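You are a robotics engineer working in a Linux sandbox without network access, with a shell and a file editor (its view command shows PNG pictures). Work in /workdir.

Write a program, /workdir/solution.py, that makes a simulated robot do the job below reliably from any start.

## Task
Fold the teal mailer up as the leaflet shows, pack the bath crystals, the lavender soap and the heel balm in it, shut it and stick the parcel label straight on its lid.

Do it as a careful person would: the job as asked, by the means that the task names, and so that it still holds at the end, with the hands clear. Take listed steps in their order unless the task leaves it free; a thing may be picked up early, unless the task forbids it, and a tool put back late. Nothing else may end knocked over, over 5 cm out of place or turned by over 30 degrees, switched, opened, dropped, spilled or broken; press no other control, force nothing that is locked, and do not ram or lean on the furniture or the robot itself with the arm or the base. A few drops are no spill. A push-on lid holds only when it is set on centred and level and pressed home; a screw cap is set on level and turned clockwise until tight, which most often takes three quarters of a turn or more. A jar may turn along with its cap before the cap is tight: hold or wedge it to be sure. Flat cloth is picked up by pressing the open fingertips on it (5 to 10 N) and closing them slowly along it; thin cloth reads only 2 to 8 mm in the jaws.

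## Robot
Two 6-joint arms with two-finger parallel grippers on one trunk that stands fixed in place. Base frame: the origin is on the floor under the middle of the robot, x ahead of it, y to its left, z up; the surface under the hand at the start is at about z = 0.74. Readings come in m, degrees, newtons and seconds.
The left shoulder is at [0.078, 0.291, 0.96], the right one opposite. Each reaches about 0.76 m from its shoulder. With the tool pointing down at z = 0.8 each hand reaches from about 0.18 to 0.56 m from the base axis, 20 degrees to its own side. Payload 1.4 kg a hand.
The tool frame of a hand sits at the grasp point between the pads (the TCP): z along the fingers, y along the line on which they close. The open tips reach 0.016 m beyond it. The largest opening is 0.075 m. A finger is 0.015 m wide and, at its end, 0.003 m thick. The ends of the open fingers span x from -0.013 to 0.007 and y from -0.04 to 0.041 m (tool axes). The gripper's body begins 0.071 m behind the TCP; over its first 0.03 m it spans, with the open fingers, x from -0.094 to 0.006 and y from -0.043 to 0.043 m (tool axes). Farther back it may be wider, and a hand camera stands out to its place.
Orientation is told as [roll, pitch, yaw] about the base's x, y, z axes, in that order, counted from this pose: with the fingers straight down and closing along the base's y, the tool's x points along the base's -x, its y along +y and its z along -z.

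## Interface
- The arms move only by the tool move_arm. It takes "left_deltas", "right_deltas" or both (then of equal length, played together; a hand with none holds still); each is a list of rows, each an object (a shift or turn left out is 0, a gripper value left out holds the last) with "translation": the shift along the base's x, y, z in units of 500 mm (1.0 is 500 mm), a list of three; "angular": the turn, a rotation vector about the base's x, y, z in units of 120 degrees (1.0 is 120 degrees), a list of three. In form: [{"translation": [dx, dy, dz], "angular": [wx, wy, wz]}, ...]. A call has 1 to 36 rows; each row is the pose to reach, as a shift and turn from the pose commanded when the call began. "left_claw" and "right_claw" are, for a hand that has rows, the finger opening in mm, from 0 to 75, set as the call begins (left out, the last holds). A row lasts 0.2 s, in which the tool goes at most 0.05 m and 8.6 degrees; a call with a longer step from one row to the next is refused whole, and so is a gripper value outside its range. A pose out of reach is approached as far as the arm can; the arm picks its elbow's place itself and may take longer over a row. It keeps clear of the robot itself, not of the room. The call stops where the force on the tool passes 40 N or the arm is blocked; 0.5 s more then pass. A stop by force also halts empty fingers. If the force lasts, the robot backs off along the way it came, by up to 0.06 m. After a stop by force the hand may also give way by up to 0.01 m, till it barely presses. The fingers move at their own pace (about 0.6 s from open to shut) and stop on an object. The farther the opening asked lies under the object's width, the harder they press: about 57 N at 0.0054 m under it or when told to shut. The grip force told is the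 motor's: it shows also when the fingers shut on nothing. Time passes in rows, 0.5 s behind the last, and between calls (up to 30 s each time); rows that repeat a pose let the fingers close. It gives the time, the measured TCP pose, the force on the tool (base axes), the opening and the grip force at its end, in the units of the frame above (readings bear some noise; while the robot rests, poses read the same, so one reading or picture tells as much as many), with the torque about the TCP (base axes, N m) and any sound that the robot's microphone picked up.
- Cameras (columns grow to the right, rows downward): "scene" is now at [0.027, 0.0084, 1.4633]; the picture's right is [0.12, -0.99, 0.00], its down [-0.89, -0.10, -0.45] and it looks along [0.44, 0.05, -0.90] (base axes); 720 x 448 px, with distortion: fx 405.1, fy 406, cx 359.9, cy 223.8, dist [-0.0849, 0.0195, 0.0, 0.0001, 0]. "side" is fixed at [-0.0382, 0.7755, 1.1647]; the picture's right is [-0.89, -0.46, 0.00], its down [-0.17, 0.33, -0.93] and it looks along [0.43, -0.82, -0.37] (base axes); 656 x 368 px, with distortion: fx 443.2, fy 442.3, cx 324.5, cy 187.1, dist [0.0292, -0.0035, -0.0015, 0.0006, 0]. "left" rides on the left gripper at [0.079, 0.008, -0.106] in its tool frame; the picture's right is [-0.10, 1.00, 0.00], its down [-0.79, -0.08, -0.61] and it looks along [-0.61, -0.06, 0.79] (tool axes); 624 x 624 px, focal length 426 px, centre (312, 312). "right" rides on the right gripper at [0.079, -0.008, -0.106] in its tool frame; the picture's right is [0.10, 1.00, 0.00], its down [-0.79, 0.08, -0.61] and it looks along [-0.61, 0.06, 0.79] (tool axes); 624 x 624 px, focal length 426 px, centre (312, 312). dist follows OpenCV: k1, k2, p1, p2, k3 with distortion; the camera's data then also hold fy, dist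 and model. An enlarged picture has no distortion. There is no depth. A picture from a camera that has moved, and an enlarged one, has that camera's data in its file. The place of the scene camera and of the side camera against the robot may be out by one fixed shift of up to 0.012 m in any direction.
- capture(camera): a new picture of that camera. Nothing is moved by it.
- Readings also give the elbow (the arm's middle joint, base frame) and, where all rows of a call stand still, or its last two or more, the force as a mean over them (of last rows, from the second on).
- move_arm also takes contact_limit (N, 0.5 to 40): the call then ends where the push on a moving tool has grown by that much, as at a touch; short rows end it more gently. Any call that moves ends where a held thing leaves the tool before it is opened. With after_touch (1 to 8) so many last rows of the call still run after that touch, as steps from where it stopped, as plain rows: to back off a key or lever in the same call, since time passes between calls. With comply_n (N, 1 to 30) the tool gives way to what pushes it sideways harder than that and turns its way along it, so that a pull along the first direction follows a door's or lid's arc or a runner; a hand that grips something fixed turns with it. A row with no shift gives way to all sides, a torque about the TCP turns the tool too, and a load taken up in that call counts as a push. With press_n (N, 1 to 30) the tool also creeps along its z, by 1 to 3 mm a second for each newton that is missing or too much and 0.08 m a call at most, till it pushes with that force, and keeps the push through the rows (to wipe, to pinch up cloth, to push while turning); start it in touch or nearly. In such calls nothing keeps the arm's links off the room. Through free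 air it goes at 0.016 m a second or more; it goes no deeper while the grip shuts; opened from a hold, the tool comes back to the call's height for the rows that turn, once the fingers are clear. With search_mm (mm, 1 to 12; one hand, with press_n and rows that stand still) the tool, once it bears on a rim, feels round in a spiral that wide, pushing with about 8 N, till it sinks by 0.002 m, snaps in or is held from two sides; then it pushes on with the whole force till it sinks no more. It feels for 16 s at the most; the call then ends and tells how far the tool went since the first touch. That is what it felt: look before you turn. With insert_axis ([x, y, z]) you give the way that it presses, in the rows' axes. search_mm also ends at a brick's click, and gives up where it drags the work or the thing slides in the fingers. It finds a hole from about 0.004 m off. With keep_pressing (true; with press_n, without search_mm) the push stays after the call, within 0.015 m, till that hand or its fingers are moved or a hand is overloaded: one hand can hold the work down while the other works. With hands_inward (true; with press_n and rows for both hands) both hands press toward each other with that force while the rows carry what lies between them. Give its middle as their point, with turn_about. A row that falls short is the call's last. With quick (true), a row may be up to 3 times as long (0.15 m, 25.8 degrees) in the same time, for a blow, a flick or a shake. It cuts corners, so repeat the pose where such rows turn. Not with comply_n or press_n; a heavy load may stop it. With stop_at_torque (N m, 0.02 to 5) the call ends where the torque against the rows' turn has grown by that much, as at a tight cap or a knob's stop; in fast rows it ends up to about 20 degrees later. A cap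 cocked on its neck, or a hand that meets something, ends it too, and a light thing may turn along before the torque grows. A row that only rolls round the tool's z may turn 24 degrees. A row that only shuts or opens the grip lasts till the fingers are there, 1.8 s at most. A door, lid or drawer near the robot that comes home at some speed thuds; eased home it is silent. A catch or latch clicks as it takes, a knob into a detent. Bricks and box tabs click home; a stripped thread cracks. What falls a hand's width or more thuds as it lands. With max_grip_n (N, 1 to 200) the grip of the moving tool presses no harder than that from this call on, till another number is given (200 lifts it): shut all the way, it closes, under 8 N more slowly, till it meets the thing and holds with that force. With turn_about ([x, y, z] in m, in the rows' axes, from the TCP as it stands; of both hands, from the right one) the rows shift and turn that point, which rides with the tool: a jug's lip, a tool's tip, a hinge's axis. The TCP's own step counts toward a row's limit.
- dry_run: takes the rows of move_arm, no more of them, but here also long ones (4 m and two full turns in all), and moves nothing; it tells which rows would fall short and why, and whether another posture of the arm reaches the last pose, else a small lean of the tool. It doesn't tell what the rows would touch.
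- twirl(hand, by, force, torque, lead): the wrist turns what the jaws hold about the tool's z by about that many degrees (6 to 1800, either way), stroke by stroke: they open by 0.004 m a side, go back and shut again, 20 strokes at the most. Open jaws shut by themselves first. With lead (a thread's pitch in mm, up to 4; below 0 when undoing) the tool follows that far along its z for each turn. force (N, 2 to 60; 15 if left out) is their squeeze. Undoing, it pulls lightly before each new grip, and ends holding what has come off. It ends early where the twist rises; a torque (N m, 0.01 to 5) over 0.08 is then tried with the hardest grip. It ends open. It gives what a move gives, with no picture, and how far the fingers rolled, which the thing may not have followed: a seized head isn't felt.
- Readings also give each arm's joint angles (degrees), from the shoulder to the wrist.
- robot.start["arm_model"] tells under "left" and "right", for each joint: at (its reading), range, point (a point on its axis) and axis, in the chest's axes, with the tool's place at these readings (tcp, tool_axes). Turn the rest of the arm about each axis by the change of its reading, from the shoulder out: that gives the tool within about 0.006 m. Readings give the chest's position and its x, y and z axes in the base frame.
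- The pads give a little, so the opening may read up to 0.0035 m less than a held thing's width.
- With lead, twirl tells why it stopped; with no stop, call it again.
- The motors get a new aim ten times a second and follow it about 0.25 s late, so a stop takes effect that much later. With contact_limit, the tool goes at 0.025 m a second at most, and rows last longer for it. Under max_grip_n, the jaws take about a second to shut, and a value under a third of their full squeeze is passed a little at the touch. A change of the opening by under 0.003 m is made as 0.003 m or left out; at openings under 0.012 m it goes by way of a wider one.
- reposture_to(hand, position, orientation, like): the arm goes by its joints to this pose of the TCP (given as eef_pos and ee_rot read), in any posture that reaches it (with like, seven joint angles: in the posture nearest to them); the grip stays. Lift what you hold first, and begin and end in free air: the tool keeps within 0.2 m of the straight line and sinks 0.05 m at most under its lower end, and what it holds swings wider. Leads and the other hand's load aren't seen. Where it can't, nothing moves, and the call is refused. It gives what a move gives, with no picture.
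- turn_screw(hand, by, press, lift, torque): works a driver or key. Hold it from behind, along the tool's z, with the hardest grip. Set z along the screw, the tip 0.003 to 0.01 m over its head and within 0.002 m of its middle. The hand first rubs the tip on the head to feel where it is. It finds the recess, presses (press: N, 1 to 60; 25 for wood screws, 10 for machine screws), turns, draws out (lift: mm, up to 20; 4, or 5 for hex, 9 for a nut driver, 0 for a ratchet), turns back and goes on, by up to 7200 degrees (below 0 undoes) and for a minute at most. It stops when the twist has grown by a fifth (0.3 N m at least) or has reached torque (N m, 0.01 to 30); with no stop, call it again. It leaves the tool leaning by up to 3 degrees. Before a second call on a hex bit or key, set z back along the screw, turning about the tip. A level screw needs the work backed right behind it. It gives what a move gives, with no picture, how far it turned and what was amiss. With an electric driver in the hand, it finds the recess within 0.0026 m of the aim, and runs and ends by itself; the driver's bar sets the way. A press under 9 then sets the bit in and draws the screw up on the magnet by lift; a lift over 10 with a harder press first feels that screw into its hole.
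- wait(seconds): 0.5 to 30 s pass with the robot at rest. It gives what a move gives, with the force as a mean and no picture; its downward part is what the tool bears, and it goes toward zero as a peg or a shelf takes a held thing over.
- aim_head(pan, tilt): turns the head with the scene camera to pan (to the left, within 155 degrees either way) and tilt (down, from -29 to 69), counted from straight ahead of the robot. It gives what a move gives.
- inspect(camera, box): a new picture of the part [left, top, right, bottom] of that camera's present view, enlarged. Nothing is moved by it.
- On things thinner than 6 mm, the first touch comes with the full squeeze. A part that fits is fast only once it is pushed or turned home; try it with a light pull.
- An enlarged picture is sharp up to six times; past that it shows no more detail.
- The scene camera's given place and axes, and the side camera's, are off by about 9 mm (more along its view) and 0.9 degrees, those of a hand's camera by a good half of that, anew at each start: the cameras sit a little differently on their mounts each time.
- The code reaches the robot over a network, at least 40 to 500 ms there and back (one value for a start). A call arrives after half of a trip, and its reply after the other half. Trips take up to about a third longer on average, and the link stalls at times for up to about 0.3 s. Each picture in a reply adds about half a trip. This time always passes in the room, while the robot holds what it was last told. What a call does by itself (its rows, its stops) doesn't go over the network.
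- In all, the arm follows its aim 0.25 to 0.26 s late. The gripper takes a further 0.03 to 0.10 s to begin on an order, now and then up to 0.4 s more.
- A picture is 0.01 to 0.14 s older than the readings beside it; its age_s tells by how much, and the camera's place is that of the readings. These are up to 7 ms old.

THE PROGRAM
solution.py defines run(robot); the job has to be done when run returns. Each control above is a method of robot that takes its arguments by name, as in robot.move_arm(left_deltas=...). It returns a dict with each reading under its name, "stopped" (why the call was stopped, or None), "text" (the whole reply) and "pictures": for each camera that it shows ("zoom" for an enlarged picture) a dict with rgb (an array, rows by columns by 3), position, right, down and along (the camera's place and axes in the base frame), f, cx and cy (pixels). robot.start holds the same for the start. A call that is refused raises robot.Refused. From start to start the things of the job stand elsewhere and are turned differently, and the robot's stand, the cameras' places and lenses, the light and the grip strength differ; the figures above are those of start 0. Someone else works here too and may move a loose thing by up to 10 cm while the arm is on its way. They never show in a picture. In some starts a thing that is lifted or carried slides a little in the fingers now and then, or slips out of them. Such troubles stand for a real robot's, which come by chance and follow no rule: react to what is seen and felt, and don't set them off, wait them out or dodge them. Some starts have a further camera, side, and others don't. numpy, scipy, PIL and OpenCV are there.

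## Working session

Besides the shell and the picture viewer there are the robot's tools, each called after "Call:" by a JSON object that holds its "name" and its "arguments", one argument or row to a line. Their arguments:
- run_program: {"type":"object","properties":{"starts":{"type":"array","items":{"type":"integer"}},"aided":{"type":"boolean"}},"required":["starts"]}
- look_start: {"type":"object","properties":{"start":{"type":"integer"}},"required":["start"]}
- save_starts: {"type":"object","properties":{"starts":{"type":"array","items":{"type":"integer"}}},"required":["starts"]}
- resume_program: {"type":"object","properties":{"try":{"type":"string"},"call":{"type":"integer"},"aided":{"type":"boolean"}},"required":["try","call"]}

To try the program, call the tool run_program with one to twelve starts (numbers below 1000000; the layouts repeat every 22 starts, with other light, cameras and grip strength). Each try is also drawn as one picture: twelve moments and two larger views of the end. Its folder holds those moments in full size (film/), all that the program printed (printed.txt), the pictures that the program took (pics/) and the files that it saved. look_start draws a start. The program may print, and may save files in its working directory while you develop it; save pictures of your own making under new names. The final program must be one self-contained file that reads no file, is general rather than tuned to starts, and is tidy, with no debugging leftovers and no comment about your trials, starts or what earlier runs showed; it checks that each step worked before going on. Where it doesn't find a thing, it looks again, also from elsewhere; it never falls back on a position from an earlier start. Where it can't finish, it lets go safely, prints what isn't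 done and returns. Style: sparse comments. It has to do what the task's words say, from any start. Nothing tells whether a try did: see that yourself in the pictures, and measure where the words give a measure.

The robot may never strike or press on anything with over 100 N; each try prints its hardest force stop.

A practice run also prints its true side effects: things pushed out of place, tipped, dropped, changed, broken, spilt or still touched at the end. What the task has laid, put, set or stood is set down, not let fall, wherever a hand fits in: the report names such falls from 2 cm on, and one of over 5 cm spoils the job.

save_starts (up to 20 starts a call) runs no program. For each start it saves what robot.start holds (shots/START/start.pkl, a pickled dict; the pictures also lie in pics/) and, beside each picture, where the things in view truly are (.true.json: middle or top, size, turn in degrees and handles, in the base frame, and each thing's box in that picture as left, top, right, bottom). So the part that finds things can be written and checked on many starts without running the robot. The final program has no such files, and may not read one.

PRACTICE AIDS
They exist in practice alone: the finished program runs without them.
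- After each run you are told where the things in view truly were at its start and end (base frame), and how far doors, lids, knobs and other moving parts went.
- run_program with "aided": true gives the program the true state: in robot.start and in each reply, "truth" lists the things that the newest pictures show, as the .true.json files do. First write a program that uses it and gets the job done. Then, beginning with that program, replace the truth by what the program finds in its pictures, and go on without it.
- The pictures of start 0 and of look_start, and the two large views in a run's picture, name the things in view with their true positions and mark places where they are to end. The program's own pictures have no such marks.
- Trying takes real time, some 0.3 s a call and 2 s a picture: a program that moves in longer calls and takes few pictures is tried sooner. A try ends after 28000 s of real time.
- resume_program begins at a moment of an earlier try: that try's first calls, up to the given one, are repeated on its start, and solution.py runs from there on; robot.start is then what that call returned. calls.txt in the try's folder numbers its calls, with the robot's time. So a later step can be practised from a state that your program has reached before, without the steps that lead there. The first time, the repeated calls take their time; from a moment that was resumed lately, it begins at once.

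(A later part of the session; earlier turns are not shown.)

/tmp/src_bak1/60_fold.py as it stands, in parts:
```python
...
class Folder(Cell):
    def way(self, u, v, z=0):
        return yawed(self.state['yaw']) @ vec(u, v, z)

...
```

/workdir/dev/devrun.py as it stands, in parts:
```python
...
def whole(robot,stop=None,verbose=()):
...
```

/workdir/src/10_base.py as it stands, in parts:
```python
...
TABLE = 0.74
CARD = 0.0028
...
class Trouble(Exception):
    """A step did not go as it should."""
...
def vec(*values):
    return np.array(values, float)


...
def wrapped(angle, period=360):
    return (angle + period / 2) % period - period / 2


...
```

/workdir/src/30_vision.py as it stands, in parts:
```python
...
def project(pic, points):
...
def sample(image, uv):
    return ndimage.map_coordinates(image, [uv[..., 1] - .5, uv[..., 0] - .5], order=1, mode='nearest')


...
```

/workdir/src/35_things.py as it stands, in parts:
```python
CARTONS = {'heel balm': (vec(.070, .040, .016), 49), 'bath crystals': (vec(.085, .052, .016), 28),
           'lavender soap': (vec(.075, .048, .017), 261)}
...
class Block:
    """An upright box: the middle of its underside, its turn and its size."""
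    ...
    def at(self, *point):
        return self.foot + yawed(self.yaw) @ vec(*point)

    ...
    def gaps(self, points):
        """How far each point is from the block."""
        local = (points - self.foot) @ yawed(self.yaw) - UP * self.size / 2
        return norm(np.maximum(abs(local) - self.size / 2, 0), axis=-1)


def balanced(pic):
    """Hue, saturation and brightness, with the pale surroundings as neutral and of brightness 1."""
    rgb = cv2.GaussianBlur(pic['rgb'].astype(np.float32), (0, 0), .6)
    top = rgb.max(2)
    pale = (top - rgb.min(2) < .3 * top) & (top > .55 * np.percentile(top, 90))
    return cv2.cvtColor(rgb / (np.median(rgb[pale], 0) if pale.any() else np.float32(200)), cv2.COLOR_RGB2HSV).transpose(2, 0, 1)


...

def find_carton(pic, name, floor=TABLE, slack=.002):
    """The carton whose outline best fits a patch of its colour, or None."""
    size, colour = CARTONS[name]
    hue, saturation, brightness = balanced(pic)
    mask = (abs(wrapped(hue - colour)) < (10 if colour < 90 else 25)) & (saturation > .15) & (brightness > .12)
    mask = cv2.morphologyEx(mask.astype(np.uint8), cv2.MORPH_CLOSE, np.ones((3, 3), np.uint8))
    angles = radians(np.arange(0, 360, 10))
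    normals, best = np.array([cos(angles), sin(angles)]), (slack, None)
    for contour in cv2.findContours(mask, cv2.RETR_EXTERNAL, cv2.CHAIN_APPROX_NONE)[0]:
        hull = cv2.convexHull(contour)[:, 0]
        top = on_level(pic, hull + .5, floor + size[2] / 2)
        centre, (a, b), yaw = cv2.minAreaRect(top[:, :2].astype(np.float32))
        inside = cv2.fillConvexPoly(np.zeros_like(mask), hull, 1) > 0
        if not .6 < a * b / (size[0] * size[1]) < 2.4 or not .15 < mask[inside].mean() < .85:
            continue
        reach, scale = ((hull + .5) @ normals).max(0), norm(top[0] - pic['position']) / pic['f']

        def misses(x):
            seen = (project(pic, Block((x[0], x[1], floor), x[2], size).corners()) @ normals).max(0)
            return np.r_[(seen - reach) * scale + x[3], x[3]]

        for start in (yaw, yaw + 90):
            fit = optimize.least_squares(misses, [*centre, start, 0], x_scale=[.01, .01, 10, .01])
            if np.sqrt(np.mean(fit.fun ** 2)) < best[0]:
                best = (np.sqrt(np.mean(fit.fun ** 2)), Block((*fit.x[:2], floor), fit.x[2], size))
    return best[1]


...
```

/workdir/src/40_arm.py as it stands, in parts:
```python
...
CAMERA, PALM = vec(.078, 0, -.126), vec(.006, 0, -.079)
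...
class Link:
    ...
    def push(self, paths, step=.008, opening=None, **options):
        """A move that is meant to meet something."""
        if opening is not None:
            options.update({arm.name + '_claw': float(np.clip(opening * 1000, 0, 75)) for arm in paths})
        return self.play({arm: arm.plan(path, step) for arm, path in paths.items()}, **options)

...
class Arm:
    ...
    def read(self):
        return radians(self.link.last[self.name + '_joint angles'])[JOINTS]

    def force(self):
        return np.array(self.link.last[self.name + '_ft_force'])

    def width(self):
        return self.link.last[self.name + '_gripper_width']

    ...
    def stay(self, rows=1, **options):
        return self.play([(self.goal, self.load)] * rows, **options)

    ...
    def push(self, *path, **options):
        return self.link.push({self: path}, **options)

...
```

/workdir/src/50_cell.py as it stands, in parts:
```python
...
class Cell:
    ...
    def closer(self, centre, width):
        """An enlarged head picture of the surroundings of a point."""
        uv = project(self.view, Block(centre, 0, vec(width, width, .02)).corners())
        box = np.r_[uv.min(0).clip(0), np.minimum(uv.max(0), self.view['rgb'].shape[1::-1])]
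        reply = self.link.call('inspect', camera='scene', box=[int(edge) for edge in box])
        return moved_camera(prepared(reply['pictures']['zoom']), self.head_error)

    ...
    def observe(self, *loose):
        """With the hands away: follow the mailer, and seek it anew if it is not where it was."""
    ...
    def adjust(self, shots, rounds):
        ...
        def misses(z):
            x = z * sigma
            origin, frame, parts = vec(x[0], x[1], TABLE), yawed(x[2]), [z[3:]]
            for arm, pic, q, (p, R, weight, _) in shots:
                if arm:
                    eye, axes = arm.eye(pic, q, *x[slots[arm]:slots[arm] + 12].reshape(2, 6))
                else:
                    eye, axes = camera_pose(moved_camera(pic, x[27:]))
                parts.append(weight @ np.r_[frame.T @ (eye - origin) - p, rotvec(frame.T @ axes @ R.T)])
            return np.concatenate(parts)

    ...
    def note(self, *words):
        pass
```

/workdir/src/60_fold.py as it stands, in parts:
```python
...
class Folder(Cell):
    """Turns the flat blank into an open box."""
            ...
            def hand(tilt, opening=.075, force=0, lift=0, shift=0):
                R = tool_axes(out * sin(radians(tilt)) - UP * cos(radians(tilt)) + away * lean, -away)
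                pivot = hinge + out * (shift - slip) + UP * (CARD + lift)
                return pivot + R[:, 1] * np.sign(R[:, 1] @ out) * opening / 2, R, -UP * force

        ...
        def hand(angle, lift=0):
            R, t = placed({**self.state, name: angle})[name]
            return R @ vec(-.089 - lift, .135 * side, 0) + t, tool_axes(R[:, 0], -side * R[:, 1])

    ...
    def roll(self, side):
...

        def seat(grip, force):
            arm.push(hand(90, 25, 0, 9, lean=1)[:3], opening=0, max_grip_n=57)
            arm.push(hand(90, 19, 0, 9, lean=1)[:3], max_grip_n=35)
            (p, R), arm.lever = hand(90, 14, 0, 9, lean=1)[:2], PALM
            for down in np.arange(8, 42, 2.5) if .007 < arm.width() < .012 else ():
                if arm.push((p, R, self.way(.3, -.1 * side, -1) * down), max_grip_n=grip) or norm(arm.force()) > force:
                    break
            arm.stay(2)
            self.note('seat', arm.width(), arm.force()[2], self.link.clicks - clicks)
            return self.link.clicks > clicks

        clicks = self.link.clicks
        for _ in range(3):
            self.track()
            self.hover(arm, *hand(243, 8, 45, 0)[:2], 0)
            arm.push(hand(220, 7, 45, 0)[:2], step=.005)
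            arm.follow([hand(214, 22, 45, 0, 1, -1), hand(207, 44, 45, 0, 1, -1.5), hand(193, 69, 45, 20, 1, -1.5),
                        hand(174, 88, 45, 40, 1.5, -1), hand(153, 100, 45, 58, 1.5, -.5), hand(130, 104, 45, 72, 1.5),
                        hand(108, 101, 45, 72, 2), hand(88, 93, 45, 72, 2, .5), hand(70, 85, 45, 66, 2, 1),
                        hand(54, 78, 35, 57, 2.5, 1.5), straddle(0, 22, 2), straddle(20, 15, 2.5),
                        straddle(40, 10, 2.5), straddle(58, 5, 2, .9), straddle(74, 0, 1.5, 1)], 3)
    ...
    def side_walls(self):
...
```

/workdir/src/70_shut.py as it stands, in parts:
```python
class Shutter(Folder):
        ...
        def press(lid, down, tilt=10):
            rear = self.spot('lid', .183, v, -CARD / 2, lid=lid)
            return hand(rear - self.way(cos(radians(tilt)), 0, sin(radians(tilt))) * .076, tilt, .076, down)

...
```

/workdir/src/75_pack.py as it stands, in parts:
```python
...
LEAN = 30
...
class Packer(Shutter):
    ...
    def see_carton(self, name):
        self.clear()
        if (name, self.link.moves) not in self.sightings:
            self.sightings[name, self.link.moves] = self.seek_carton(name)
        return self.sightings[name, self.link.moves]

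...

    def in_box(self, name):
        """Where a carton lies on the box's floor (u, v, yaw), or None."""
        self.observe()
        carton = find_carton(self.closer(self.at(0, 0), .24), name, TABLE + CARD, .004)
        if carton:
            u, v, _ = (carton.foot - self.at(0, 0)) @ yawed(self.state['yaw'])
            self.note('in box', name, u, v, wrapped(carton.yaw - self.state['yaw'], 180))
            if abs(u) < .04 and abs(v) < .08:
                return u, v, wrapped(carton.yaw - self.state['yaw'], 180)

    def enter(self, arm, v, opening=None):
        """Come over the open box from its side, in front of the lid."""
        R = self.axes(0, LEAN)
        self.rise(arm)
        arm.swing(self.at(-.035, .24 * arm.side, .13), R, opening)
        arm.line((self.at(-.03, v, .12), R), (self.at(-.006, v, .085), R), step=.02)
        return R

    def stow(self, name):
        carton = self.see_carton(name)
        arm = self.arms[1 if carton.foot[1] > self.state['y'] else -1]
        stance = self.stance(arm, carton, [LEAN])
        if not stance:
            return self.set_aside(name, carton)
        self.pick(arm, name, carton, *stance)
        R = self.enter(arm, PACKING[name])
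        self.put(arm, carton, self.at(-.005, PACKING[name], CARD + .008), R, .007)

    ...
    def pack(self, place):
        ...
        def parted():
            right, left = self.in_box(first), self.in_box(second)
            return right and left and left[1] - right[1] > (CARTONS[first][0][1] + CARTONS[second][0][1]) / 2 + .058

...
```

View /workdir/pics/m.png

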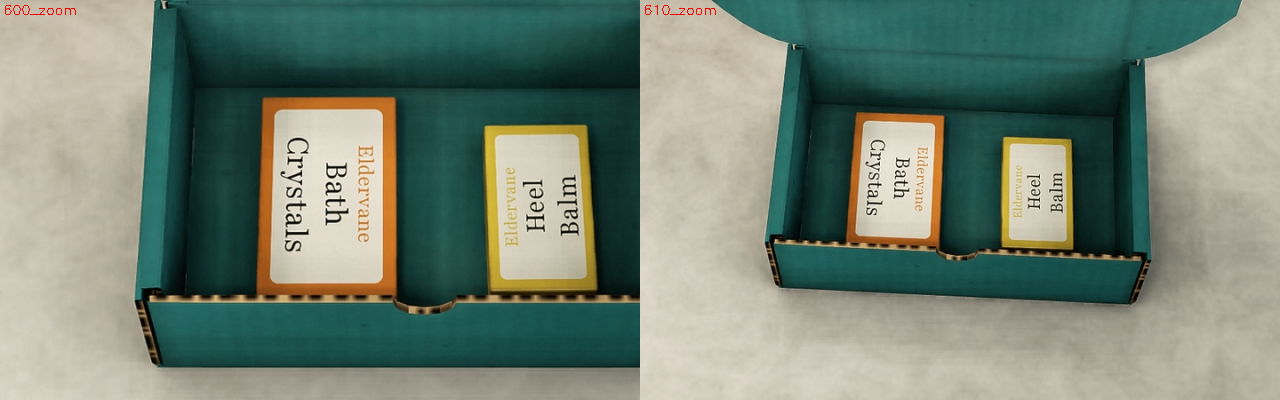

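```bash
cd /workdir && python - <<'E'
s=open('src/35_things.py').read()
s=s.replace('''def find_carton(pic, name, floor=TABLE, slack=.002):
    """The carton whose outline best fits a patch of its colour, or None."""
    size, colour = CARTONS[name]
    hue, saturation, brightness = balanced(pic)
    mask = (abs(wrapped(hue - colour)) < (10 if colour < 90 else 25)) & (saturation > .15) & (brightness > .12)
    mask = cv2.morphologyEx(mask.astype(np.uint8), cv2.MORPH_CLOSE, np.ones((3, 3), np.uint8))
''','''def carton_mask(pic, name):
    colour, (hue, saturation, brightness) = CARTONS[name][1], balanced(pic)
    mask = (abs(wrapped(hue - colour)) < (10 if colour < 90 else 25)) & (saturation > .15) & (brightness > .12)
    return cv2.morphologyEx(mask.astype(np.uint8), cv2.MORPH_CLOSE, np.ones((3, 3), np.uint8))


def find_carton(pic, name, slack=.002):
    """The carton on the table whose outline best fits a patch of its colour, or None."""
    size, mask = CARTONS[name][0], carton_mask(pic, name)
''').replace("floor + size[2] / 2","TABLE + size[2] / 2").replace("(x[0], x[1], floor)","(x[0], x[1], TABLE)").replace("(*fit.x[:2], floor)","(*fit.x[:2], TABLE)")
open('src/35_things.py','w').write(s)
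s=open('src/75_pack.py').read()
a=s.index("    def in_box(self"); b=s.index("    def enter(self")
s=s[:a]+'''    def in_box(self, name):
        """From which v to which a carton lies on the part of the floor that the front wall leaves in view, or None."""
        self.observe()
        pic, (_, width, height) = self.closer(self.at(0, 0), .24), CARTONS[name][0]
        u, v = np.mgrid[-.027:.056:.001, -.089:.089:.001]
        points = self.at(0, 0, CARD + height) + u[..., None] * self.way(1, 0) + v[..., None] * self.way(0, 1)
        seen = sample(carton_mask(pic, name).astype(np.float32), project(pic, points)) > .5
        patches = ndimage.label(ndimage.binary_opening(seen, np.ones((2, 2))))[0]
        across = v[patches == np.bincount(patches[patches > 0], minlength=2)[1:].argmax() + 1]
        if len(across) > 120 and np.ptp(across) > width / 2:
            self.note('in box', name, across.min(), across.max())
            return across.min(), across.max()

'''+s[b:]
s=s.replace("return right and left and left[1] - right[1] > (CARTONS[first][0][1] + CARTONS[second][0][1]) / 2 + .058","return right and left and left[0] - right[1] > .057")
s=s.replace("""        carton = self.see_carton(name)
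        arm = self.arms[1 if carton.foot[1] > self.state['y'] else -1]
        stance = self.stance(arm, carton, [LEAN])
""","""        carton = self.see_carton(name)
        if Block(self.at(0, 0), self.state['yaw'], vec(.12, .2, .06)).gaps(carton.foot) == 0:
            raise Trouble(f'the {name} lies askew on the mailer')
        arm = self.arms[1 if carton.foot[1] > self.state['y'] else -1]
        stance = self.stance(arm, carton, [LEAN])
""")
open('src/75_pack.py','w').write(s)
s=open('src/60_fold.py').read()
a=s.index("        def seat(grip"); b=s.index("        clicks = self.link.clicks\n        for _ in range(3)")
s=s[:a]+'''        def press(force, **jaws):
            (p, R), arm.lever = hand(90, 14, 0, 9, lean=1)[:2], PALM
            for down in np.arange(max(-arm.load[2], 8), 44, 2.5):
                if arm.push((p, R, self.way(.3, -.1 * side, -1) * down), **jaws) or norm(arm.force()) > force:
                    break
            arm.stay(2)

        def seat(grip, force):
            arm.push(hand(90, 25, 0, 9, lean=1)[:3], opening=0, max_grip_n=57)
            arm.push(hand(90, 19, 0, 9, lean=1)[:3], max_grip_n=35)
            if .007 < arm.width() < .012:
                press(force, max_grip_n=grip)
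            self.note('seat', arm.width(), arm.force()[2], self.link.clicks - clicks)
            if self.link.clicks > clicks:
                arm.stay(2, opening=.014)
                press(33)
                return True

'''+s[b:]
open('src/60_fold.py','w').write(s)
E
grep -n "def sample" -A8 src/30_vision.py; cat src/70_shut.py src/80_label.py
cat > dev/e.py <<'E'
RESUME='079_start0/ck_rollL.pkl'
Folder.fold=lambda self,*a: self.side_walls()
def run(robot): whole(robot)
E
./build.sh dev/e.py
```

```text
38:def sample(image, uv):
39-    return ndimage.map_coordinates(image, [uv[..., 1] - .5, uv[..., 0] - .5], order=1, mode='nearest')
40-
41-
42-def plan_view(pic, image, height=TABLE):
43-    """A map of a level plane, on the cells of GRID."""
44-    uv = project(pic, np.dstack([GRID, np.full(GRID.shape[:2], height)])).astype(np.float32) - .5
45-    return cv2.remap(image, uv[..., 0], uv[..., 1], cv2.INTER_LINEAR)
46-


class Shutter(Folder):
    """Folds the lid's flaps and shuts the box."""

    def grasp(self, name, u, v, lean, **angles):
        """Fingertips at a point of a flap, pointing toward the box and leaning in from the side by this angle."""
        R, t = placed({**self.state, **angles})[name]
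        outward, lean = vec(0, np.sign(v), 0), radians(lean)
        return R @ vec(u, v, 0) + t, tool_axes(R @ (vec(-cos(lean), 0, 0) - outward * sin(lean)), R @ outward)

    def pinch(self, arm, p, R, opening=.04, depth=.05, grip=60):
        self.hover(arm, p - R[:, 2] * depth, R, opening, p[2] - TABLE + .04)
        arm.line((p, R), tolerance=.003)
        if grip:
            self.nip(arm, CARD, grip)

    def fold_tuck(self, side, peak=128):
        """Pinch the tuck and turn it over while the lid leans back."""
        arm, tuck, lid = self.arms[side], self.state.get('tuck', 0), self.state.get('lid', 0)

        def hand(angle, lid, share=0):
            frame = placed({**self.state, 'lid': lid})['lid'][0]
            force = share * (crease_moment(angle, .164) + crease_moment(abs(lid), .175)) / .1135
            return *self.grasp('tuck', .27, .055 * side, 30, tuck=angle, lid=lid), -frame[:, 2] * force, frame

        self.clamp(-side, -.04)
        self.pinch(arm, hand(tuck, lid)[0], hand(min(max(tuck, 18), 70), lid)[1])
        arm.follow([hand(tuck + (peak - tuck) * k, lid + (78 - peak - lid) * k, 1) for k in np.linspace(0, 1, 7)[1:]], 4)
        self.link.call('wait', seconds=DWELL)
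        rest = peak - 56
        arm.push(hand(rest, 78 - peak, .3)[:3], hand(rest, -20)[:3], hand(rest, 78 - rest)[:3], hand(rest, -12)[:3], step=.012)
        self.let_go(arm, .04, -arm.pose()[1][:, 2] * .05)
        self.state.update(tuck=rest, lid=-15)
        self.clear(arm)
        self.let_go(self.arms[-side], .035, UP * .05)

    def hold_lid(self, side):
        arm = self.arms[side]
        p, R = self.grasp('tuck', .268, .052 * side, 40)
        self.pinch(arm, p, R)
        arm.push((p, R, -UP * 5))

    def fold_wing(self, side, peak=141):
        """One fingertip takes the wing round while the other hand holds the lid."""
        arm, holder, name = self.arms[side], self.arms[-side], 'wing' + SIDES[side]
        self.hold_lid(-side)
        held, now = holder.pose(holder.goal), self.state.get(name, 0)

        def finger(angle, share=1, gap=0):
            frame = placed({**self.state, name: angle})[name][0]
            R = self.grasp(name, .196, .128 * side, 52, lid=0, **{name: np.interp(angle, (0, 90, 150), (5, 60, 80))})[1]
            bulk = abs(frame[:, 2] @ R) @ (.007, .002, 0)
            tip = self.spot(name, .196, .128 * side, -CARD / 2 - bulk - gap, **{name: angle})
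            return tip, R, frame[:, 2] * share * crease_moment(angle, .104) / .041, frame

        def brace(stop):
            return *held, -UP * 5 - .8 * stop[2], np.eye(3)

        self.pinch(arm, *finger(now, gap=.012)[:2], 0, grip=0)
        stops = [finger(angle) for angle in np.linspace(now, peak, int((peak - now) / 14) + 2)[1:]]
        self.link.follow({arm: stops, holder: [brace(stop) for stop in stops]}, 4)
        self.link.call('wait', seconds=DWELL)
        stops = [finger(peak - 60 * k, 1 - k) for k in (.25, .5, .75, 1)] + [finger(peak - 70, 0, .01)]
        self.link.push({arm: [stop[:3] for stop in stops], holder: [brace(stop)[:3] for stop in stops]}, .012)
        p, R = arm.pose(arm.goal)
        arm.line((p - R[:, 2] * .05, R), tolerance=.02)
        self.state[name] = peak - 50
        self.clear(arm)
        self.let_go(holder, .04, -held[1][:, 2] * .05)

    def shut(self, side):
        """One fingertip on the tuck and one on the lid bring the lid down and steer the tuck in."""
        arm, rest, start, v = self.arms[side], self.state['tuck'], self.state['lid'], .008 * side

        def hand(front, tilt, opening, down):
            across = self.way(cos(radians(tilt)), 0, sin(radians(tilt)))
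            R = tool_axes(np.cross(self.way(0, 1), across) - self.way(0, .3 * side), self.way(0, side))
            return front + across * opening / 2 - R[:, 0] * .005, R, -UP * down, yawed(0), opening - .001

        def straddle(lid):
            return hand(self.spot('tuck', .2655, v, -CARD / 2, lid=lid, tuck=rest + 6), 0, .045, 1.5)

        def wedge(lid, tuck, tilt, depth=.051, down=2):
            front, (R, t) = self.spot('tuck', .2355 + depth, v, -CARD / 2, lid=lid, tuck=tuck), placed({**self.state, 'lid': lid})['lid']
            across = self.way(cos(radians(tilt)), 0, sin(radians(tilt)))
            return hand(front, tilt, min(((t - front) @ R[:, 2] - CARD / 2) / (across @ R[:, 2]), .076), down)

        def press(lid, down, tilt=10):
            rear = self.spot('lid', .183, v, -CARD / 2, lid=lid)
            return hand(rear - self.way(cos(radians(tilt)), 0, sin(radians(tilt))) * .076, tilt, .076, down)

        p, R, *_ = straddle(start)
        self.hover(arm, p + UP * .016 + self.way(.003, 0), R, .044, .2)
        arm.follow([straddle(lid) for lid in np.linspace(start + 2, 44, max(int((42 - start) / 6), 1) + 1)] +
                   [wedge(45, rest + 6, -2, .042), wedge(47, rest + 11, -2, .049), wedge(49, 88, 0), wedge(51, 96, 3),
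                    wedge(52, 104, 6), wedge(53, 111, 9), wedge(55, 118, 10, .048)] +
                   [wedge(lid, 118, lid - 46, .047, 3) for lid in (58, 61, 64, 67)] +
                   [press(lid, force) for lid, force in ((68, 3), (74, 4), (80, 5), (86, 6), (91, 8), (92, 12))], 2)
        arm.stay(3)
        self.rise(arm, .14)
        self.state.update(lid=91, tuck=89)

    def tilt_lid(self, side, end=46):
        """The rear finger of an open hand leans the lid forward, while the other hand holds the box."""
        arm, start = self.arms[side], self.state['lid']

        def hand(lid, share=1, gap=0):
            frame = placed({**self.state, 'lid': lid})['lid'][0]
            R = tool_axes(self.way(.25, -.45 * side, -1), self.way(0, side))
            tip = self.spot('lid', .218, .066 * side, -CARD / 2 - gap, lid=lid)
            push = frame[:, 2] * share * crease_moment(max(lid, 0), .175) / .096
            return tip - R[:, 1] * np.sign(R[:, 1] @ self.way(1, 0)) * .0375, R, push, frame

        self.clamp(-side, -.04)
        self.hover(arm, *hand(start, gap=.012)[:2], .075, .22)
        arm.follow([hand(lid) for lid in np.linspace(start, end, 7)[1:]], 3)
        self.link.call('wait', seconds=DWELL)
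        arm.push(*[hand(end - 24 * k, 1 - k)[:3] for k in (.5, 1)], hand(end - 28, 0, .008)[:3])
        self.rise(arm, .21)
        self.state['lid'] = end - 24
        self.clear(arm)
        self.let_go(self.arms[-side], .035, UP * .05)

    def close(self, place):
        def lid():
            self.observe('lid', 'tuck')
            return self.state['lid']

        for side in SIDES:
            name = 'wing' + SIDES[side]
            self.shift_box(*place)
            self.until(f'the {name} is not folded', lambda: self.angle(name) > 84, lambda: self.fold_wing(side))
        self.until('the tuck is not folded', lambda: self.angle('tuck') > 62, lambda: self.fold_tuck(1))
        self.shift_box(*place)
        self.until('the lid does not lean forward', lambda: lid() > 14, lambda: self.tilt_lid(1))
        self.until('the lid is not shut', lambda: lid() > 86, lambda: self.shut(1), 1)



LABEL_V = -.017


def pinch_axes(yaw, pitch, skew=0):
    """The jaws close on a sheet that runs away at this yaw and pitch; the camera is on the right."""
    sheet = yawed(yaw) @ turn(vec(0, radians(pitch), 0)) @ yawed(skew)
    return tool_axes(sheet[:, 0], -sheet[:, 1])


class Labeller(Packer):
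    """Peels the label off the feeder and sticks it on the shut lid."""

    def peel(self, label):
        """Take the label by its overhang and lift it off; tells how the hand is turned against it."""
        arm = self.arms[-1]

        def path(stance):
            R = pinch_axes(label.yaw, *stance)
            return [(label.at(u - .04, 0, z), R, stance[1]) for u, z in
                    ((-.04, .05), (-.035, .01), (0, 0), (.002, .02), (.008, .04), (.016, .06), (.02, .09), (-.02, .12))]

        obstacles, self.link.obstacles = self.link.obstacles, []
        stops = arm.choose(path, [(pitch, skew) for skew in (0, -10, 10, -20, 20, -28) for pitch in (28, 34, 22)])
        poses, self.link.obstacles = [stop[:2] for stop in stops], obstacles
        self.hover(arm, *poses[0], .026)
        arm.line(poses[1], tolerance=.002)
        arm.line(poses[2], step=.008, tolerance=.0015)
        arm.stay(8, opening=0, max_grip_n=15)
        arm.push(*poses[3:], step=.005)
        return stops[0][2]

    def lay(self, skew):
        """Lay the hanging label down from its far end, pin it with the other hand and draw the fingers out."""
        right, left = self.arms[-1], self.arms[1]
        R, upright = pinch_axes(self.state['yaw'], 24, skew), self.axes(-90, 0, -25)

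        def at(u, z):
            return self.at(u, LABEL_V, LID_TOP + z)

        right.swing(at(-.024, .12), R)
        right.line((at(-.024, .075), R), tolerance=.002)
        right.push((at(-.024, .046), R), *[(at(.052 - .089 * cos(a), .089 * sin(a)), R) for a in radians([26, 20, 12, 6, 2.5])], step=.004)
        self.hover(left, at(.018, .012), upright, .05)
        left.push((at(.018, 0), upright, -UP * 10))
        left.stay(3)
        left.push((at(.018, .01), upright), (at(.005, .01), upright), (at(.005, 0), upright, -UP * 14))
        left.stay(2)
        p = at(-.037, .004) + R[:, 1] * np.sign(R[2, 1]) * .008
        right.push((p, R), opening=.016, step=.003)
        right.stay(3)
        right.push((p + self.way(-.016, 0), R), (p + self.way(-.035, 0, .003), R), step=.003)
        right.line((p + self.way(-.035, 0, .05), R), (p + self.way(-.02, -.15, .08), R), tolerance=.03)
        self.clear()

    def rub(self):
        """Press the label down all over."""
        arm, R = self.arms[1], self.axes(-90, 0, -20)
        for count, (u, v) in enumerate((u, v) for u in (0, -.018, .018) for v in (0, -.026, .026)):
            p = self.at(u, LABEL_V + v, LID_TOP)
            if not count:
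                self.hover(arm, p + UP * .01, R, .045)
            arm.push((p + UP * .008, R), (p, R), (p, R, -UP * 9), (p, R, -UP * 9), (p, R), (p + UP * .008, R))

    def label_on_lid(self):
        """Where the label lies on the lid (u, v, yaw), or None."""
        self.observe()
        label = fit_label(self.closer(self.at(0, 0, LID_TOP), .24), Block(self.at(0, LABEL_V, LID_TOP), self.state['yaw'], LABEL))
        if label:
            u, v, _ = (label.foot - self.at(0, 0)) @ yawed(self.state['yaw'])
            self.note('label', u, v, label.yaw - self.state['yaw'])
            return u, v, label.yaw - self.state['yaw']

    def stick(self, place):
        def work():
            self.shift_box(*place)
            self.lay(self.peel(self.see_label()))
            self.observe()
            self.rub()

        self.until('the label is not on the lid', self.label_on_lid, work, 2)
```

Call:
{"name": "resume_program", "arguments": {
  "try": "079_start0",
  "call": 358,
  "aided": true
}}

```text
start 0: the program ran to its end; ended at 1816 s after 499 calls; force stops 0; side effects: gift box right dust is still touched; gift box left dust is still touched; picture: runs/085_start0/film.png
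truly, at the start (base frame, m): teal mailer middle [0.345, 0.034, 0.741], turned -94.0 degrees; bath crystals middle [0.48, 0.276, 0.748], turned -140.0 degrees; teal mailer inside top [0.349, 0.034, 0.743], turned -94.0 degrees; lavender soap middle [0.407, 0.4, 0.748], turned 60.0 degrees; heel balm middle [0.299, -0.25, 0.748], turned -10.0 degrees; parcel label middle [0.506, -0.308, 0.815], turned -117.0 degrees; teal mailer right front ear middle [0.249, -0.081, 0.741], turned to -0.0 degrees (shut 90.0, open 0.0); teal mailer right outer wall middle [0.338, -0.096, 0.741], turned to -0.0 degrees (shut 90.0, open 0.0); teal mailer right wall top middle [0.335, -0.13, 0.741], turned to 0.0 degrees (shut 90.0, open 0.0); teal mailer front wall middle [0.255, 0.04, 0.741], turned to 0.0 degrees (shut 90.0, open 0.0); teal mailer left front ear middle [0.264, 0.161, 0.741], turned to -0.0 degrees (shut 90.0, open 0.0); teal mailer left outer wall middle [0.353, 0.164, 0.741], turned to -0.0 degrees (shut 90.0, open 0.0); teal mailer right inner wall middle [0.333, -0.165, 0.741], turned to 0.0 degrees (shut 90.0, open 0.0); teal mailer left wall top middle [0.356, 0.199, 0.741], turned to 0.0 degrees (shut 90.0, open 0.0); teal mailer left inner wall middle [0.358, 0.233, 0.741], turned to 0.0 degrees (shut 90.0, open 0.0); teal mailer right back ear middle [0.427, -0.092, 0.741], turned to 0.0 degrees (shut 90.0, open 0.0)
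truly, at the end (base frame, m): teal mailer middle [0.195, -0.065, 0.718], turned -76.0 degrees; bath crystals middle [0.163, -0.009, 0.707], turned -160.0 degrees; lavender soap middle [0.174, -0.072, 0.715], turned 20.0 degrees; heel balm middle [0.188, -0.134, 0.724], turned 20.0 degrees; parcel label middle [0.506, -0.308, 0.815], turned -117.0 degrees; teal mailer left lid wing middle [0.167, 0.063, 0.841], turned to -15.3 degrees (shut 90.0, open 0.0); teal mailer tuck flap middle [0.142, -0.046, 0.905], turned to 83.2 degrees (shut 90.0, open 0.0); teal mailer lid middle [0.187, -0.043, 0.856], turned to -14.6 degrees (shut 90.0, open 0.0); teal mailer left wall top middle [0.137, 0.026, 0.754], turned to 86.9 degrees (shut 90.0, open 0.0); teal mailer left back ear middle [0.182, 0.036, 0.746], turned to 89.5 degrees (shut 90.0, open 0.0); teal mailer left outer wall middle [0.154, 0.029, 0.727], turned to 89.6 degrees (shut 90.0, open 0.0); teal mailer left inner wall middle [0.155, 0.023, 0.729], turned to 92.4 degrees (shut 90.0, open 0.0); teal mailer left front ear middle [0.13, 0.017, 0.709], turned to 89.5 degrees (shut 90.0, open 0.0); teal mailer back wall middle [0.224, -0.048, 0.776], turned to 88.7 degrees (shut 90.0, open 0.0); teal mailer right lid wing middle [0.188, -0.117, 0.863], turned to 129.2 degrees (shut 90.0, open 0.0); teal mailer front wall middle [0.131, -0.082, 0.711], turned to 89.5 degrees (shut 90.0, open 0.0)
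truly, parts that move: teal mailer right front ear turns from 90 (shut) to 0 (open) degrees: -0 at the start, -0 to 90.8 on the way, 89.5 at the end; teal mailer right outer wall turns from 90 (shut) to 0 (open) degrees: -0 at the start, -0 to 90.4 on the way, 89.6 at the end; teal mailer right wall top turns from 90 (shut) to 0 (open) degrees: 0 at the start, 0 to 99 on the way, 88.9 at the end; teal mailer front wall turns from 90 (shut) to 0 (open) degrees: 0 at the start, 0 to 89.5 on the way, 89.5 at the end; teal mailer left front ear turns from 90 (shut) to 0 (open) degrees: -0 at the start, -0 to 94.9 on the way, 89.5 at the end; teal mailer left outer wall turns from 90 (shut) to 0 (open) degrees: -0 at the start, -0 to 91 on the way, 89.6 at the end; teal mailer right inner wall turns from 90 (shut) to 0 (open) degrees: 0 at the start, 0 to 110.1 on the way, 90.5 at the end; teal mailer left wall top turns from 90 (shut) to 0 (open) degrees: 0 at the start, 0 to 89.9 on the way, 86.9 at the end
pL=87 topR=89 wingL=75 wingR=93
807 observe (489,11,2.1)  0.500 TRUE (380,0,3.0) front=89 feL=90 feR=90 innerL=92 outerL=90 outerR=90 topL=87 topR=89 wingL=75 wingR=93 
808 observe (489,11,2.3)  0.495 TRUE (380,0,3.0) front=89 feL=90 feR=90 innerL=92 outerL=90 outerR=90 topL=87 topR=89 wingL=75 wingR=93 
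822 observe (342,2,1.6)  0.355 TRUE (270,-1,1.0) back=91 beL=90 front=89 feL=90 innerL=92 outerL=90 outerR=90 topL=87 topR=89 wingL=76 wingR=93 
835 observe (308,-10,4.7)  0.346 TRUE (242,-15,4.0) back=91 beL=90 beR=90 front=89 feR=90 innerR=90 outerR=90 topL=87 topR=89 wingL=76 wingR=93 
848 observe (210,-3,24.2)  0.210 TRUE (190,-8,0.0 tilt23) back=112 beL=90 beR=90 innerL=92 innerR=90 outerL=90 outerR=90 topL=87 topR=89 wingL=81 wingR=92 
848 TROUBLE the box is not in its working place (190,-8,0.0 tilt23) back=112 beL=90 beR=90 innerL=92 innerR=90 outerL=90 outerR=90 topL=87 topR=89 wingL=81 wingR=92
848 observe (208,-3,24.7)  0.236 TRUE (190,-8,0.0 tilt23) back=112 beL=90 beR=90 innerL=92 innerR=90 outerL=90 outerR=90 topL=87 topR=89 wingL=81 wingR=92 
849 observe (208,-3,24.7)  0.217 TRUE (190,-8,0.0 tilt23) back=112 beL=90 beR=90 front=66 feR=90 innerL=92 innerR=90 outerL=90 outerR=90 topL=87 wingL=81 wingR=92 
851 TROUBLE the left arm was stopped: out of reach (194,-64,12.0 tilt34) back=89 beL=90 beR=90 front=55 feL=90 innerL=92 lid=-12 outerL=90 topL=87 tuck=83 wingL=-15 wingR=139
854 TROUBLE the left arm was stopped: out of reach (195,-65,14.0 tilt35) back=89 beL=90 front=90 feL=90 innerL=92 lid=-14 outerL=90 topL=87 tuck=83 wingL=-15 wingR=129
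FAILED 857 Trouble('the left arm was stopped: out of reach') (195,-65,14.0 tilt35) back=89 beL=90 front=90 feL=90 innerL=92 lid=-15 outerL=90 topL=87 tuck=83 wingL=-15 wingR=129
  File "solution.py", line 798, in withdraw
    self.clear()
    ~~~~~~~~~~^^
  File "solution.py", line 788, in clear
    arm.line((self.above(arm, self.at(min(u, -.02), .2 * arm.side, z), R, 0), R), tolerance=.03)
    ~~~~~~~~^^^^^^^^^^^^^^^^^^^^^^^^^^^^^^^^^^^^^^^^^^^^^^^^^^^^^^^^^^^^^^^^^^^^^^^^^^^^^^^^^^^^
  File "solution.py", line 672, in line
    self.free(self.plan(path, step), opening, tolerance)
    ~~~~~~~~~^^^^^^^^^^^^^^^^^^^^^^^^^^^^^^^^^^^^^^^^^^^
  File "solution.py", line 668, in free
    raise Trouble(f'the {self.name} arm was stopped: {stop}')

   T bath crystals [-43.  13. -33.] -185 35
   T lavender soap [-60. -49. -25.] -5 35
   T heel balm [ -73. -111.  -16.] -5 35
   T parcel label [ 143. -402.   75.] -142 0
```

```bash
cd /workdir && cut -c1-260 runs/085_start0/printed.txt | head -30
```

```text
359 track (387,20,-0.9)  0.617 TRUE (388,19,-1.0) back=86 beL=89 beR=90 front=82 feR=91 innerR=14 
392 seat 0.009 29.700 2 
410 observe (388,17,0.3)  0.666 TRUE (388,15,0.0) back=87 beL=90 front=88 feL=90 innerL=90 innerR=14 outerL=90 topL=89 
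417 track (388,17,0.3)  0.540 TRUE (388,15,0.0) back=87 beL=90 front=88 feL=90 feR=91 innerL=91 outerL=90 topL=89 
448 seat 0.009 30.100 2 
CK fold 466 | est (390,19,1.4) back=90 beL=90 beR=90 front=90 feL=90 feR=90 innerL=90 innerR=90 outerL=90 outerR=90 topL=90 topR=90 | true (390,19,1.0) back=89 beL=90 front=89 feL=90 feR=90 innerL=91 outerL=90 topL=89 topR=90
490 pick heel balm [ 0.4108 -0.4038  0.74  ] 163.597 [-0.0019 -0.0028  0.    ] 163.090 
509 in box heel balm -0.060 -0.020 
514 pick bath crystals [0.5185 0.4087 0.74  ] 13.061 [ 0.0022 -0.0321  0.    ] 13.595 
514 TROUBLE the bath crystals is not where it was (393,-1,0.0) back=89 beL=90 front=89 feL=90 feR=90 innerL=92 outerL=90 topL=87 topR=90
524 pick bath crystals [0.5282 0.3111 0.74  ] 13.241 [-0.0004  0.0028  0.    ] 13.404 
544 in box bath crystals 0.010 0.062 
545 in box heel balm -0.060 -0.020 
546 in box bath crystals 0.010 0.062 
561 in box heel balm -0.083 -0.037 
562 in box bath crystals 0.023 0.082 
567 pick lavender soap [0.4033 0.3998 0.74  ] 60.173 [-0.0016  0.0032  0.    ] 60.101 
585 in box lavender soap -0.028 0.020 
CK pack 585 | est (394,0,0.3) back=90 beL=90 beR=90 front=90 feL=90 feR=90 innerL=90 innerR=90 outerL=90 outerR=90 topL=90 topR=90 | true (394,-1,0.0) front=89 feL=90 feR=90 innerL=92 outerL=90 outerR=90 topL=87 topR=90
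   T bath crystals [ 5. 53. 11.] 173 0
   T lavender soap [ 1. -5. 11.] 0 0
   T heel balm [  2. -62.  11.] 7 0
   T parcel label [ 110. -309.   75.] -117 0
585 angle wingL -0.027 true 0.4 @(394,0,0)
617 angle wingL 92.000 true 93.3 @(392,1,1)
617 angle wingR 0.699 true 0.5 @(392,1,1)
649 angle wingR 94.000 true 93.3 @(390,-1,1)
649 angle tuck 0.673 true None @(391,-1,1)
684 observe (391,-1,1.2)  0.696 TRUE (391,-2,1.0) front=89 feL=90 feR=90 innerL=92 outerL=90 outerR=90 topL=87 topR=90 wingL=92 wingR=93 
684 angle tuck 78.000 true None @(391,-1,1)
```

```bash
cd /workdir
sed -n 31,62p runs/085_start0/printed.txt | cut -c1-230 | sed 's/front=89 //; s/fe[LR]=[0-9]* //g; s/be[LR]=[0-9]* //g; s/inner[LR]=[0-9]* //g; s/outer[LR]=[0-9]* //g; s/top[LR]=[0-9]* //g'; ls runs/085_start0/pics | grep png | tail -22 | tr '\n' ' '
```

```text
684 observe (391,-1,1.2)  0.703 TRUE (391,-2,1.0) wingL=92 wingR=93 
714 observe (381,4,5.2)  0.648 TRUE (381,3,5.0) back=91 wingL=92 wingR=93 
744 observe (381,5,5.3)  0.643 TRUE (381,5,5.0) back=91 wingL=92 wingR=93 
777 observe (486,10,5.2)  0.639 TRUE (380,6,5.0) back=90 wingL=91 wingR=93 
777 observe (487,10,5.2)  0.628 TRUE (380,6,5.0) back=90 wingL=91 wingR=93 
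807 observe (489,11,1.8)  0.505 TRUE (380,0,3.0) wingL=75 wingR=93 
CK close 807 | est (489,11,1.8) back=90 front=90 lid=91 tuck=89 wingL=92 wingR=94 | true (380,0,3.0) ou
807 observe (489,11,2.1)  0.500 TRUE (380,0,3.0) wingL=75 wingR=93 
808 observe (489,11,2.3)  0.495 TRUE (380,0,3.0) wingL=75 wingR=93 
822 observe (342,2,1.6)  0.355 TRUE (270,-1,1.0) back=91 wingL=76 wingR=93 
835 observe (308,-10,4.7)  0.346 TRUE (242,-15,4.0) back=91 wingL=76 wingR=93 
848 observe (210,-3,24.2)  0.210 TRUE (190,-8,0.0 tilt23) back=112 wingL=81 wingR=92 
848 TROUBLE the box is not in its working place (190,-8,0.0 tilt23) back=112 wingL=81 wingR=92
848 observe (208,-3,24.7)  0.236 TRUE (190,-8,0.0 tilt23) back=112 wingL=81 wingR=92 
849 observe (208,-3,24.7)  0.217 TRUE (190,-8,0.0 tilt23) back=112 front=66 wingL=81 wingR=92 
851 TROUBLE the left arm was stopped: out of reach (194,-64,12.0 tilt34) back=89 front=55 lid=-12 tuck=83 wingL=-15 wingR=139
854 TROUBLE the left arm was stopped: out of reach (195,-65,14.0 tilt35) back=89 front=90 lid=-14 tuck=83 wingL=-15 wingR=129
FAILED 857 Trouble('the left arm was stopped: out of reach') (195,-65,14.0 tilt35) back=89 front=90 lid=-15 tuck=83 wingL=-15 wingR=129
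  File "solution.py", line 798, in withdraw
    self.clear()
    ~~~~~~~~~~^^
  File "solution.py", line 788, in clear
    arm.line((self.above(arm, self.at(min(u, -.02), .2 * arm.side, z), R, 0), R), tolerance=.03)
    ~~~~~~~~^^^^^^^^^^^^^^^^^^^^^^^^^^^^^^^^^^^^^^^^^^^^^^^^^^^^^^^^^^^^^^^^^^^^^^^^^^^^^^^^^^^^
  File "solution.py", line 672, in line
    self.free(self.plan(path, step), opening, tolerance)
    ~~~~~~~~~^^^^^^^^^^^^^^^^^^^^^^^^^^^^^^^^^^^^^^^^^^^
  File "solution.py", line 668, in free
    raise Trouble(f'the {self.name} arm was stopped: {stop}')

   T bath crystals [-43.  13. -33.] -185 35
   T lavender soap [-60. -49. -25.] -5 35
601_zoom.png 602_zoom.png 616_scene.png 617_zoom.png 618_zoom.png 619_zoom.png 620_zoom.png 623_left.png 640_scene.png 641_zoom.png 674_scene.png 707_scene.png 743_scene.png 773_scene.png 803_scene.png 836_scene.png 866_scene.png 867_zoom.png 881_scene.png 894_scene.png 907_scene.png 908_zoom.png 
```

```bash
cd /workdir && python - <<'E'
import cv2,numpy as np
ims=[]
for n in (707,743,773,803,836,866):
    im=cv2.imread(f'runs/085_start0/pics/{n}_scene.png')[110:330,250:490]; im=cv2.resize(im,None,fx=1.75,fy=1.75,interpolation=cv2.INTER_CUBIC); cv2.putText(im,str(n),(5,20),0,.7,(0,0,255),2); ims.append(im)
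cv2.imwrite('pics/m.png',np.vstack([np.hstack(ims[:3]),np.hstack(ims[3:])]))
E
cat src/30_vision.py | sed -n 48,165p; sed -n 1,400p runs/085_start0/calls.txt | sed -n '1,3p'; grep -n "" runs/085_start0/calls.txt | sed -n '684,716p' | cut -c1-40 | tr '\n' ';'
```

```text
def match_mailer(pic, state, yaws):
    """Rough place of the mailer in a picture, and the share of its outline's area that speaks for it."""
    votes, eye, half, best = plan_view(pic, 2 * pic['mask'] - 1), pic['position'], 90, (0, state)
    for yaw in yaws:
        stencil = np.zeros((2 * half + 1, 2 * half + 1), np.uint8)
        for name, (R, t) in placed({**state, 'yaw': yaw}).items():
            rays = PANELS[name][3] @ R[:, :2].T + t - eye
            corners = ((eye + rays * (TABLE - eye[2]) / rays[:, 2:])[:, :2] - (state['x'], state['y'])) / CELL + half
            cv2.fillPoly(stencil, [np.round(corners[:, ::-1] * 8).astype(np.int32)], 1, shift=3)
        weights = 2.0 * stencil - cv2.dilate(stencil, np.ones((13, 13), np.uint8))
        score = cv2.filter2D(votes, -1, weights.astype(np.float32), borderType=cv2.BORDER_CONSTANT) / abs(weights).sum()
        if score.max() > best[0]:
            x, y = GRID.reshape(-1, 2)[score.argmax()]
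            best = (score.max(), {**state, 'x': x, 'y': y, 'yaw': yaw})
    return best


def gauge(pic, state, name, angles):
    """The crease angle at which the panel's cut edges lie best on the brown lines of the picture."""
    scores, eye = [], pic['position']
    for angle in angles:
        frames = placed({**state, name: angle})
        R, t = frames[name]
        points, normals = CUTS[name][0] @ R.T + t, CUTS[name][1] @ R.T
        sight = (eye - points) / norm(eye - points, axis=1)[:, None]
        across = np.cross(np.cross(R[:, 2], normals), sight)
        across *= CARD * 1.3 / norm(across, axis=1)[:, None]
        mid, *beside = (sample(pic['teal'], project(pic, points + across * k)) for k in (0, -1, 1))
        ridge = np.clip((np.mean(beside, 0) - mid) / (np.max(beside, 0).clip(0) + 15), 0, 1)
        seen = ((normals * sight).sum(1) > .3) & (ray_hits(frames, eye, points, name) > .995)
        scores.append(ridge[seen].sum() / (seen.sum() + 5))
    scores = ndimage.gaussian_filter1d(scores, 1)
    return angles[scores.argmax()], scores.max()


def outline(state, pic):
    """The mailer's outline in a picture: panel, points on it, pixels and outward normals."""
    frames, eye = placed(state), pic['position']
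    corner = np.array(pic['rgb'].shape[1::-1]) - 4
    for name, (R, t) in frames.items():
        local, normals = RIMS[name]
        local = local + UP * np.sign((eye - t) @ R[:, 2]) * CARD / 2
        points, normals = local @ R.T + t, normals @ R.T
        tangents = np.cross(R[:, 2], normals)
        outward = np.cross(tangents, points - eye)
        outward /= norm(outward, axis=1)[:, None]
        facing = (outward * normals).sum(1)
        outward *= np.sign(facing)[:, None]
        uv = project(pic, points)
        ok = ((points - eye) @ pic['along'] > .03) & (uv > 4).all(1) & (uv < corner).all(1) & (abs(facing) > .12)
        ok &= ray_hits(frames, eye, points, name) > .995
        for gap in (.0015, .005):
            ok &= np.isinf(ray_hits(frames, eye, points + outward * gap))
        if ok.any():
            n = (project(pic, points + tangents * .001) - uv)[:, ::-1] * (1, -1)
            sign = np.sign(((project(pic, points + outward * .001) - uv) * n).sum(1))
            yield name, local[ok], uv[ok], (n * (sign / (norm(n, axis=1) + 1e-9))[:, None])[ok]


def find_edges(pic, uv, normals, reach):
    """The nearest fall from teal to something else along each normal."""
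    steps = np.arange(-reach - 4, reach + 4.01, .5)
    line = uv[:, None] + steps[:, None] * normals[:, None]
    teal, mask = sample(pic['teal'], line), sample(pic['mask'], line)
    fall = teal[:, 6:-10] - teal[:, 10:-6]
    good = (mask[:, 2:-14] > .5) & (mask[:, 16:] < .5) & (fall > 6) & (fall > .25 * teal[:, 2:-14])
    good[:, 1:-1] &= (fall[:, 1:-1] >= fall[:, :-2]) & (fall[:, 1:-1] > fall[:, 2:])
    good[:, [0, -1]] = False
    at, row = steps[8:-8], np.arange(len(uv))
    k = np.where(good, abs(at), 1e9).argmin(1).clip(1, len(at) - 2)
    a, b, c = fall[row, k - 1], fall[row, k], fall[row, k + 1]
    offset = at[k] + .25 * (a - c) / np.minimum(a - 2 * b + c, -1e-6)
    return uv + offset[:, None] * normals, good.any(1)


def fit_outline(views, start, sigma, reaches=(24, 16, 10, 6, 4, 3)):
    """Lay the outlines of views(x) = [(state, pic), ...] on teal edges: x, covariance, share that fits."""
    start, sigma = np.array(start, float), np.array(sigma, float)
    x = start.copy()
    for reach in reaches:
        seen, total = [], 0
        for state, pic in views(x):
            seen.append([])
            for name, local, uv, normals in outline(state, pic):
                found, ok = find_edges(pic, uv, normals, reach)
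                seen[-1].append((name, local[ok], found[ok], normals[ok]))
                total += len(uv)

        def misses(x):
            parts = [np.zeros(0)]
            for (state, pic), edges in zip(views(x), seen):
                frames = placed(state)
                for name, local, found, normals in edges:
                    R, t = frames[name]
                    parts.append(((project(pic, local @ R.T + t) - found) * normals).sum(1))
            return np.concatenate(parts)

        miss = misses(x)
        J = np.array([(misses(x + d * sigma * 1e-3) - miss) * 1e3 for d in np.eye(len(x))]).T
        step = np.zeros(len(x))
        for _ in range(6):
            weight = .25 / (1 + ((miss + J @ step) / max(.7, reach / 4)) ** 2) ** 2
            H = (J.T * weight) @ J + np.eye(len(x))
            step = -np.linalg.solve(H, (J.T * weight) @ miss + (x - start) / sigma)
        x = x + step * sigma
    return x, np.linalg.inv(H) * np.outer(sigma, sigma), (abs(miss + J @ step) < 1.5).sum() / max(total, 60)


def eye_over_blank(pic, state, reaches):
    """The camera's pose in the flat blank's frame, the weights of its errors, and the share that fits."""
    change, cov, share = fit_outline(lambda x: [(state, moved_camera(pic, x))], np.zeros(6), [.03] * 3 + [.08] * 3, reaches)
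    p, R = camera_pose(moved_camera(pic, change))
    frame = yawed(state['yaw'])
    both = np.kron(np.eye(2), frame)
    cov = both.T @ cov @ both + np.diag([.0012 ** 2] * 3 + [.003 ** 2] * 3)
    return frame.T @ (p - vec(state['x'], state['y'], TABLE)), frame.T @ R, np.linalg.cholesky(np.linalg.inv(cov)).T, share


1 2.7 s move_arm
2 6.1 s move_arm
3 7.5 s aim_head
684:684 1450.4 s capture;685:685 1456.3 s move_arm;686:686 1457.4 s move_arm;687:687 1458.6 s move_arm;688:688 1459.6 s move_arm;689:689 1460.7 s move_arm;690:690 1461.6 s move_arm;691:691 1462.9 s move_arm;692:692 1464.1 s move_arm;693:693 1466.3 s move_arm;694:694 1467.2 s move_arm;695:695 1471.2 s move_arm;696:696 1472.6 s move_arm;697:697 1474.2 s move_arm;698:698 1475.5 s move_arm;699:699 1476.9 s move_arm;700:700 1478.8 s move_arm;701:701 1480.3 s move_arm;702:702 1481.7 s move_arm;703:703 1504.4 s wait;704:704 1506.8 s move_arm;705:705 1508.2 s move_arm;706:706 1510.2 s move_arm;707:707 1514.4 s move_arm;708:708 1516.5 s move_arm;709:709 1517.9 s move_arm;710:710 1519.3 s move_arm;711:711 1520.5 s move_arm;712:712 1522.2 s move_arm;713:713 1524.8 s move_arm;714:714 1525.1 s capture;715:715 1529.9 s move_arm;716:716 1531.1 s move_arm;
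```

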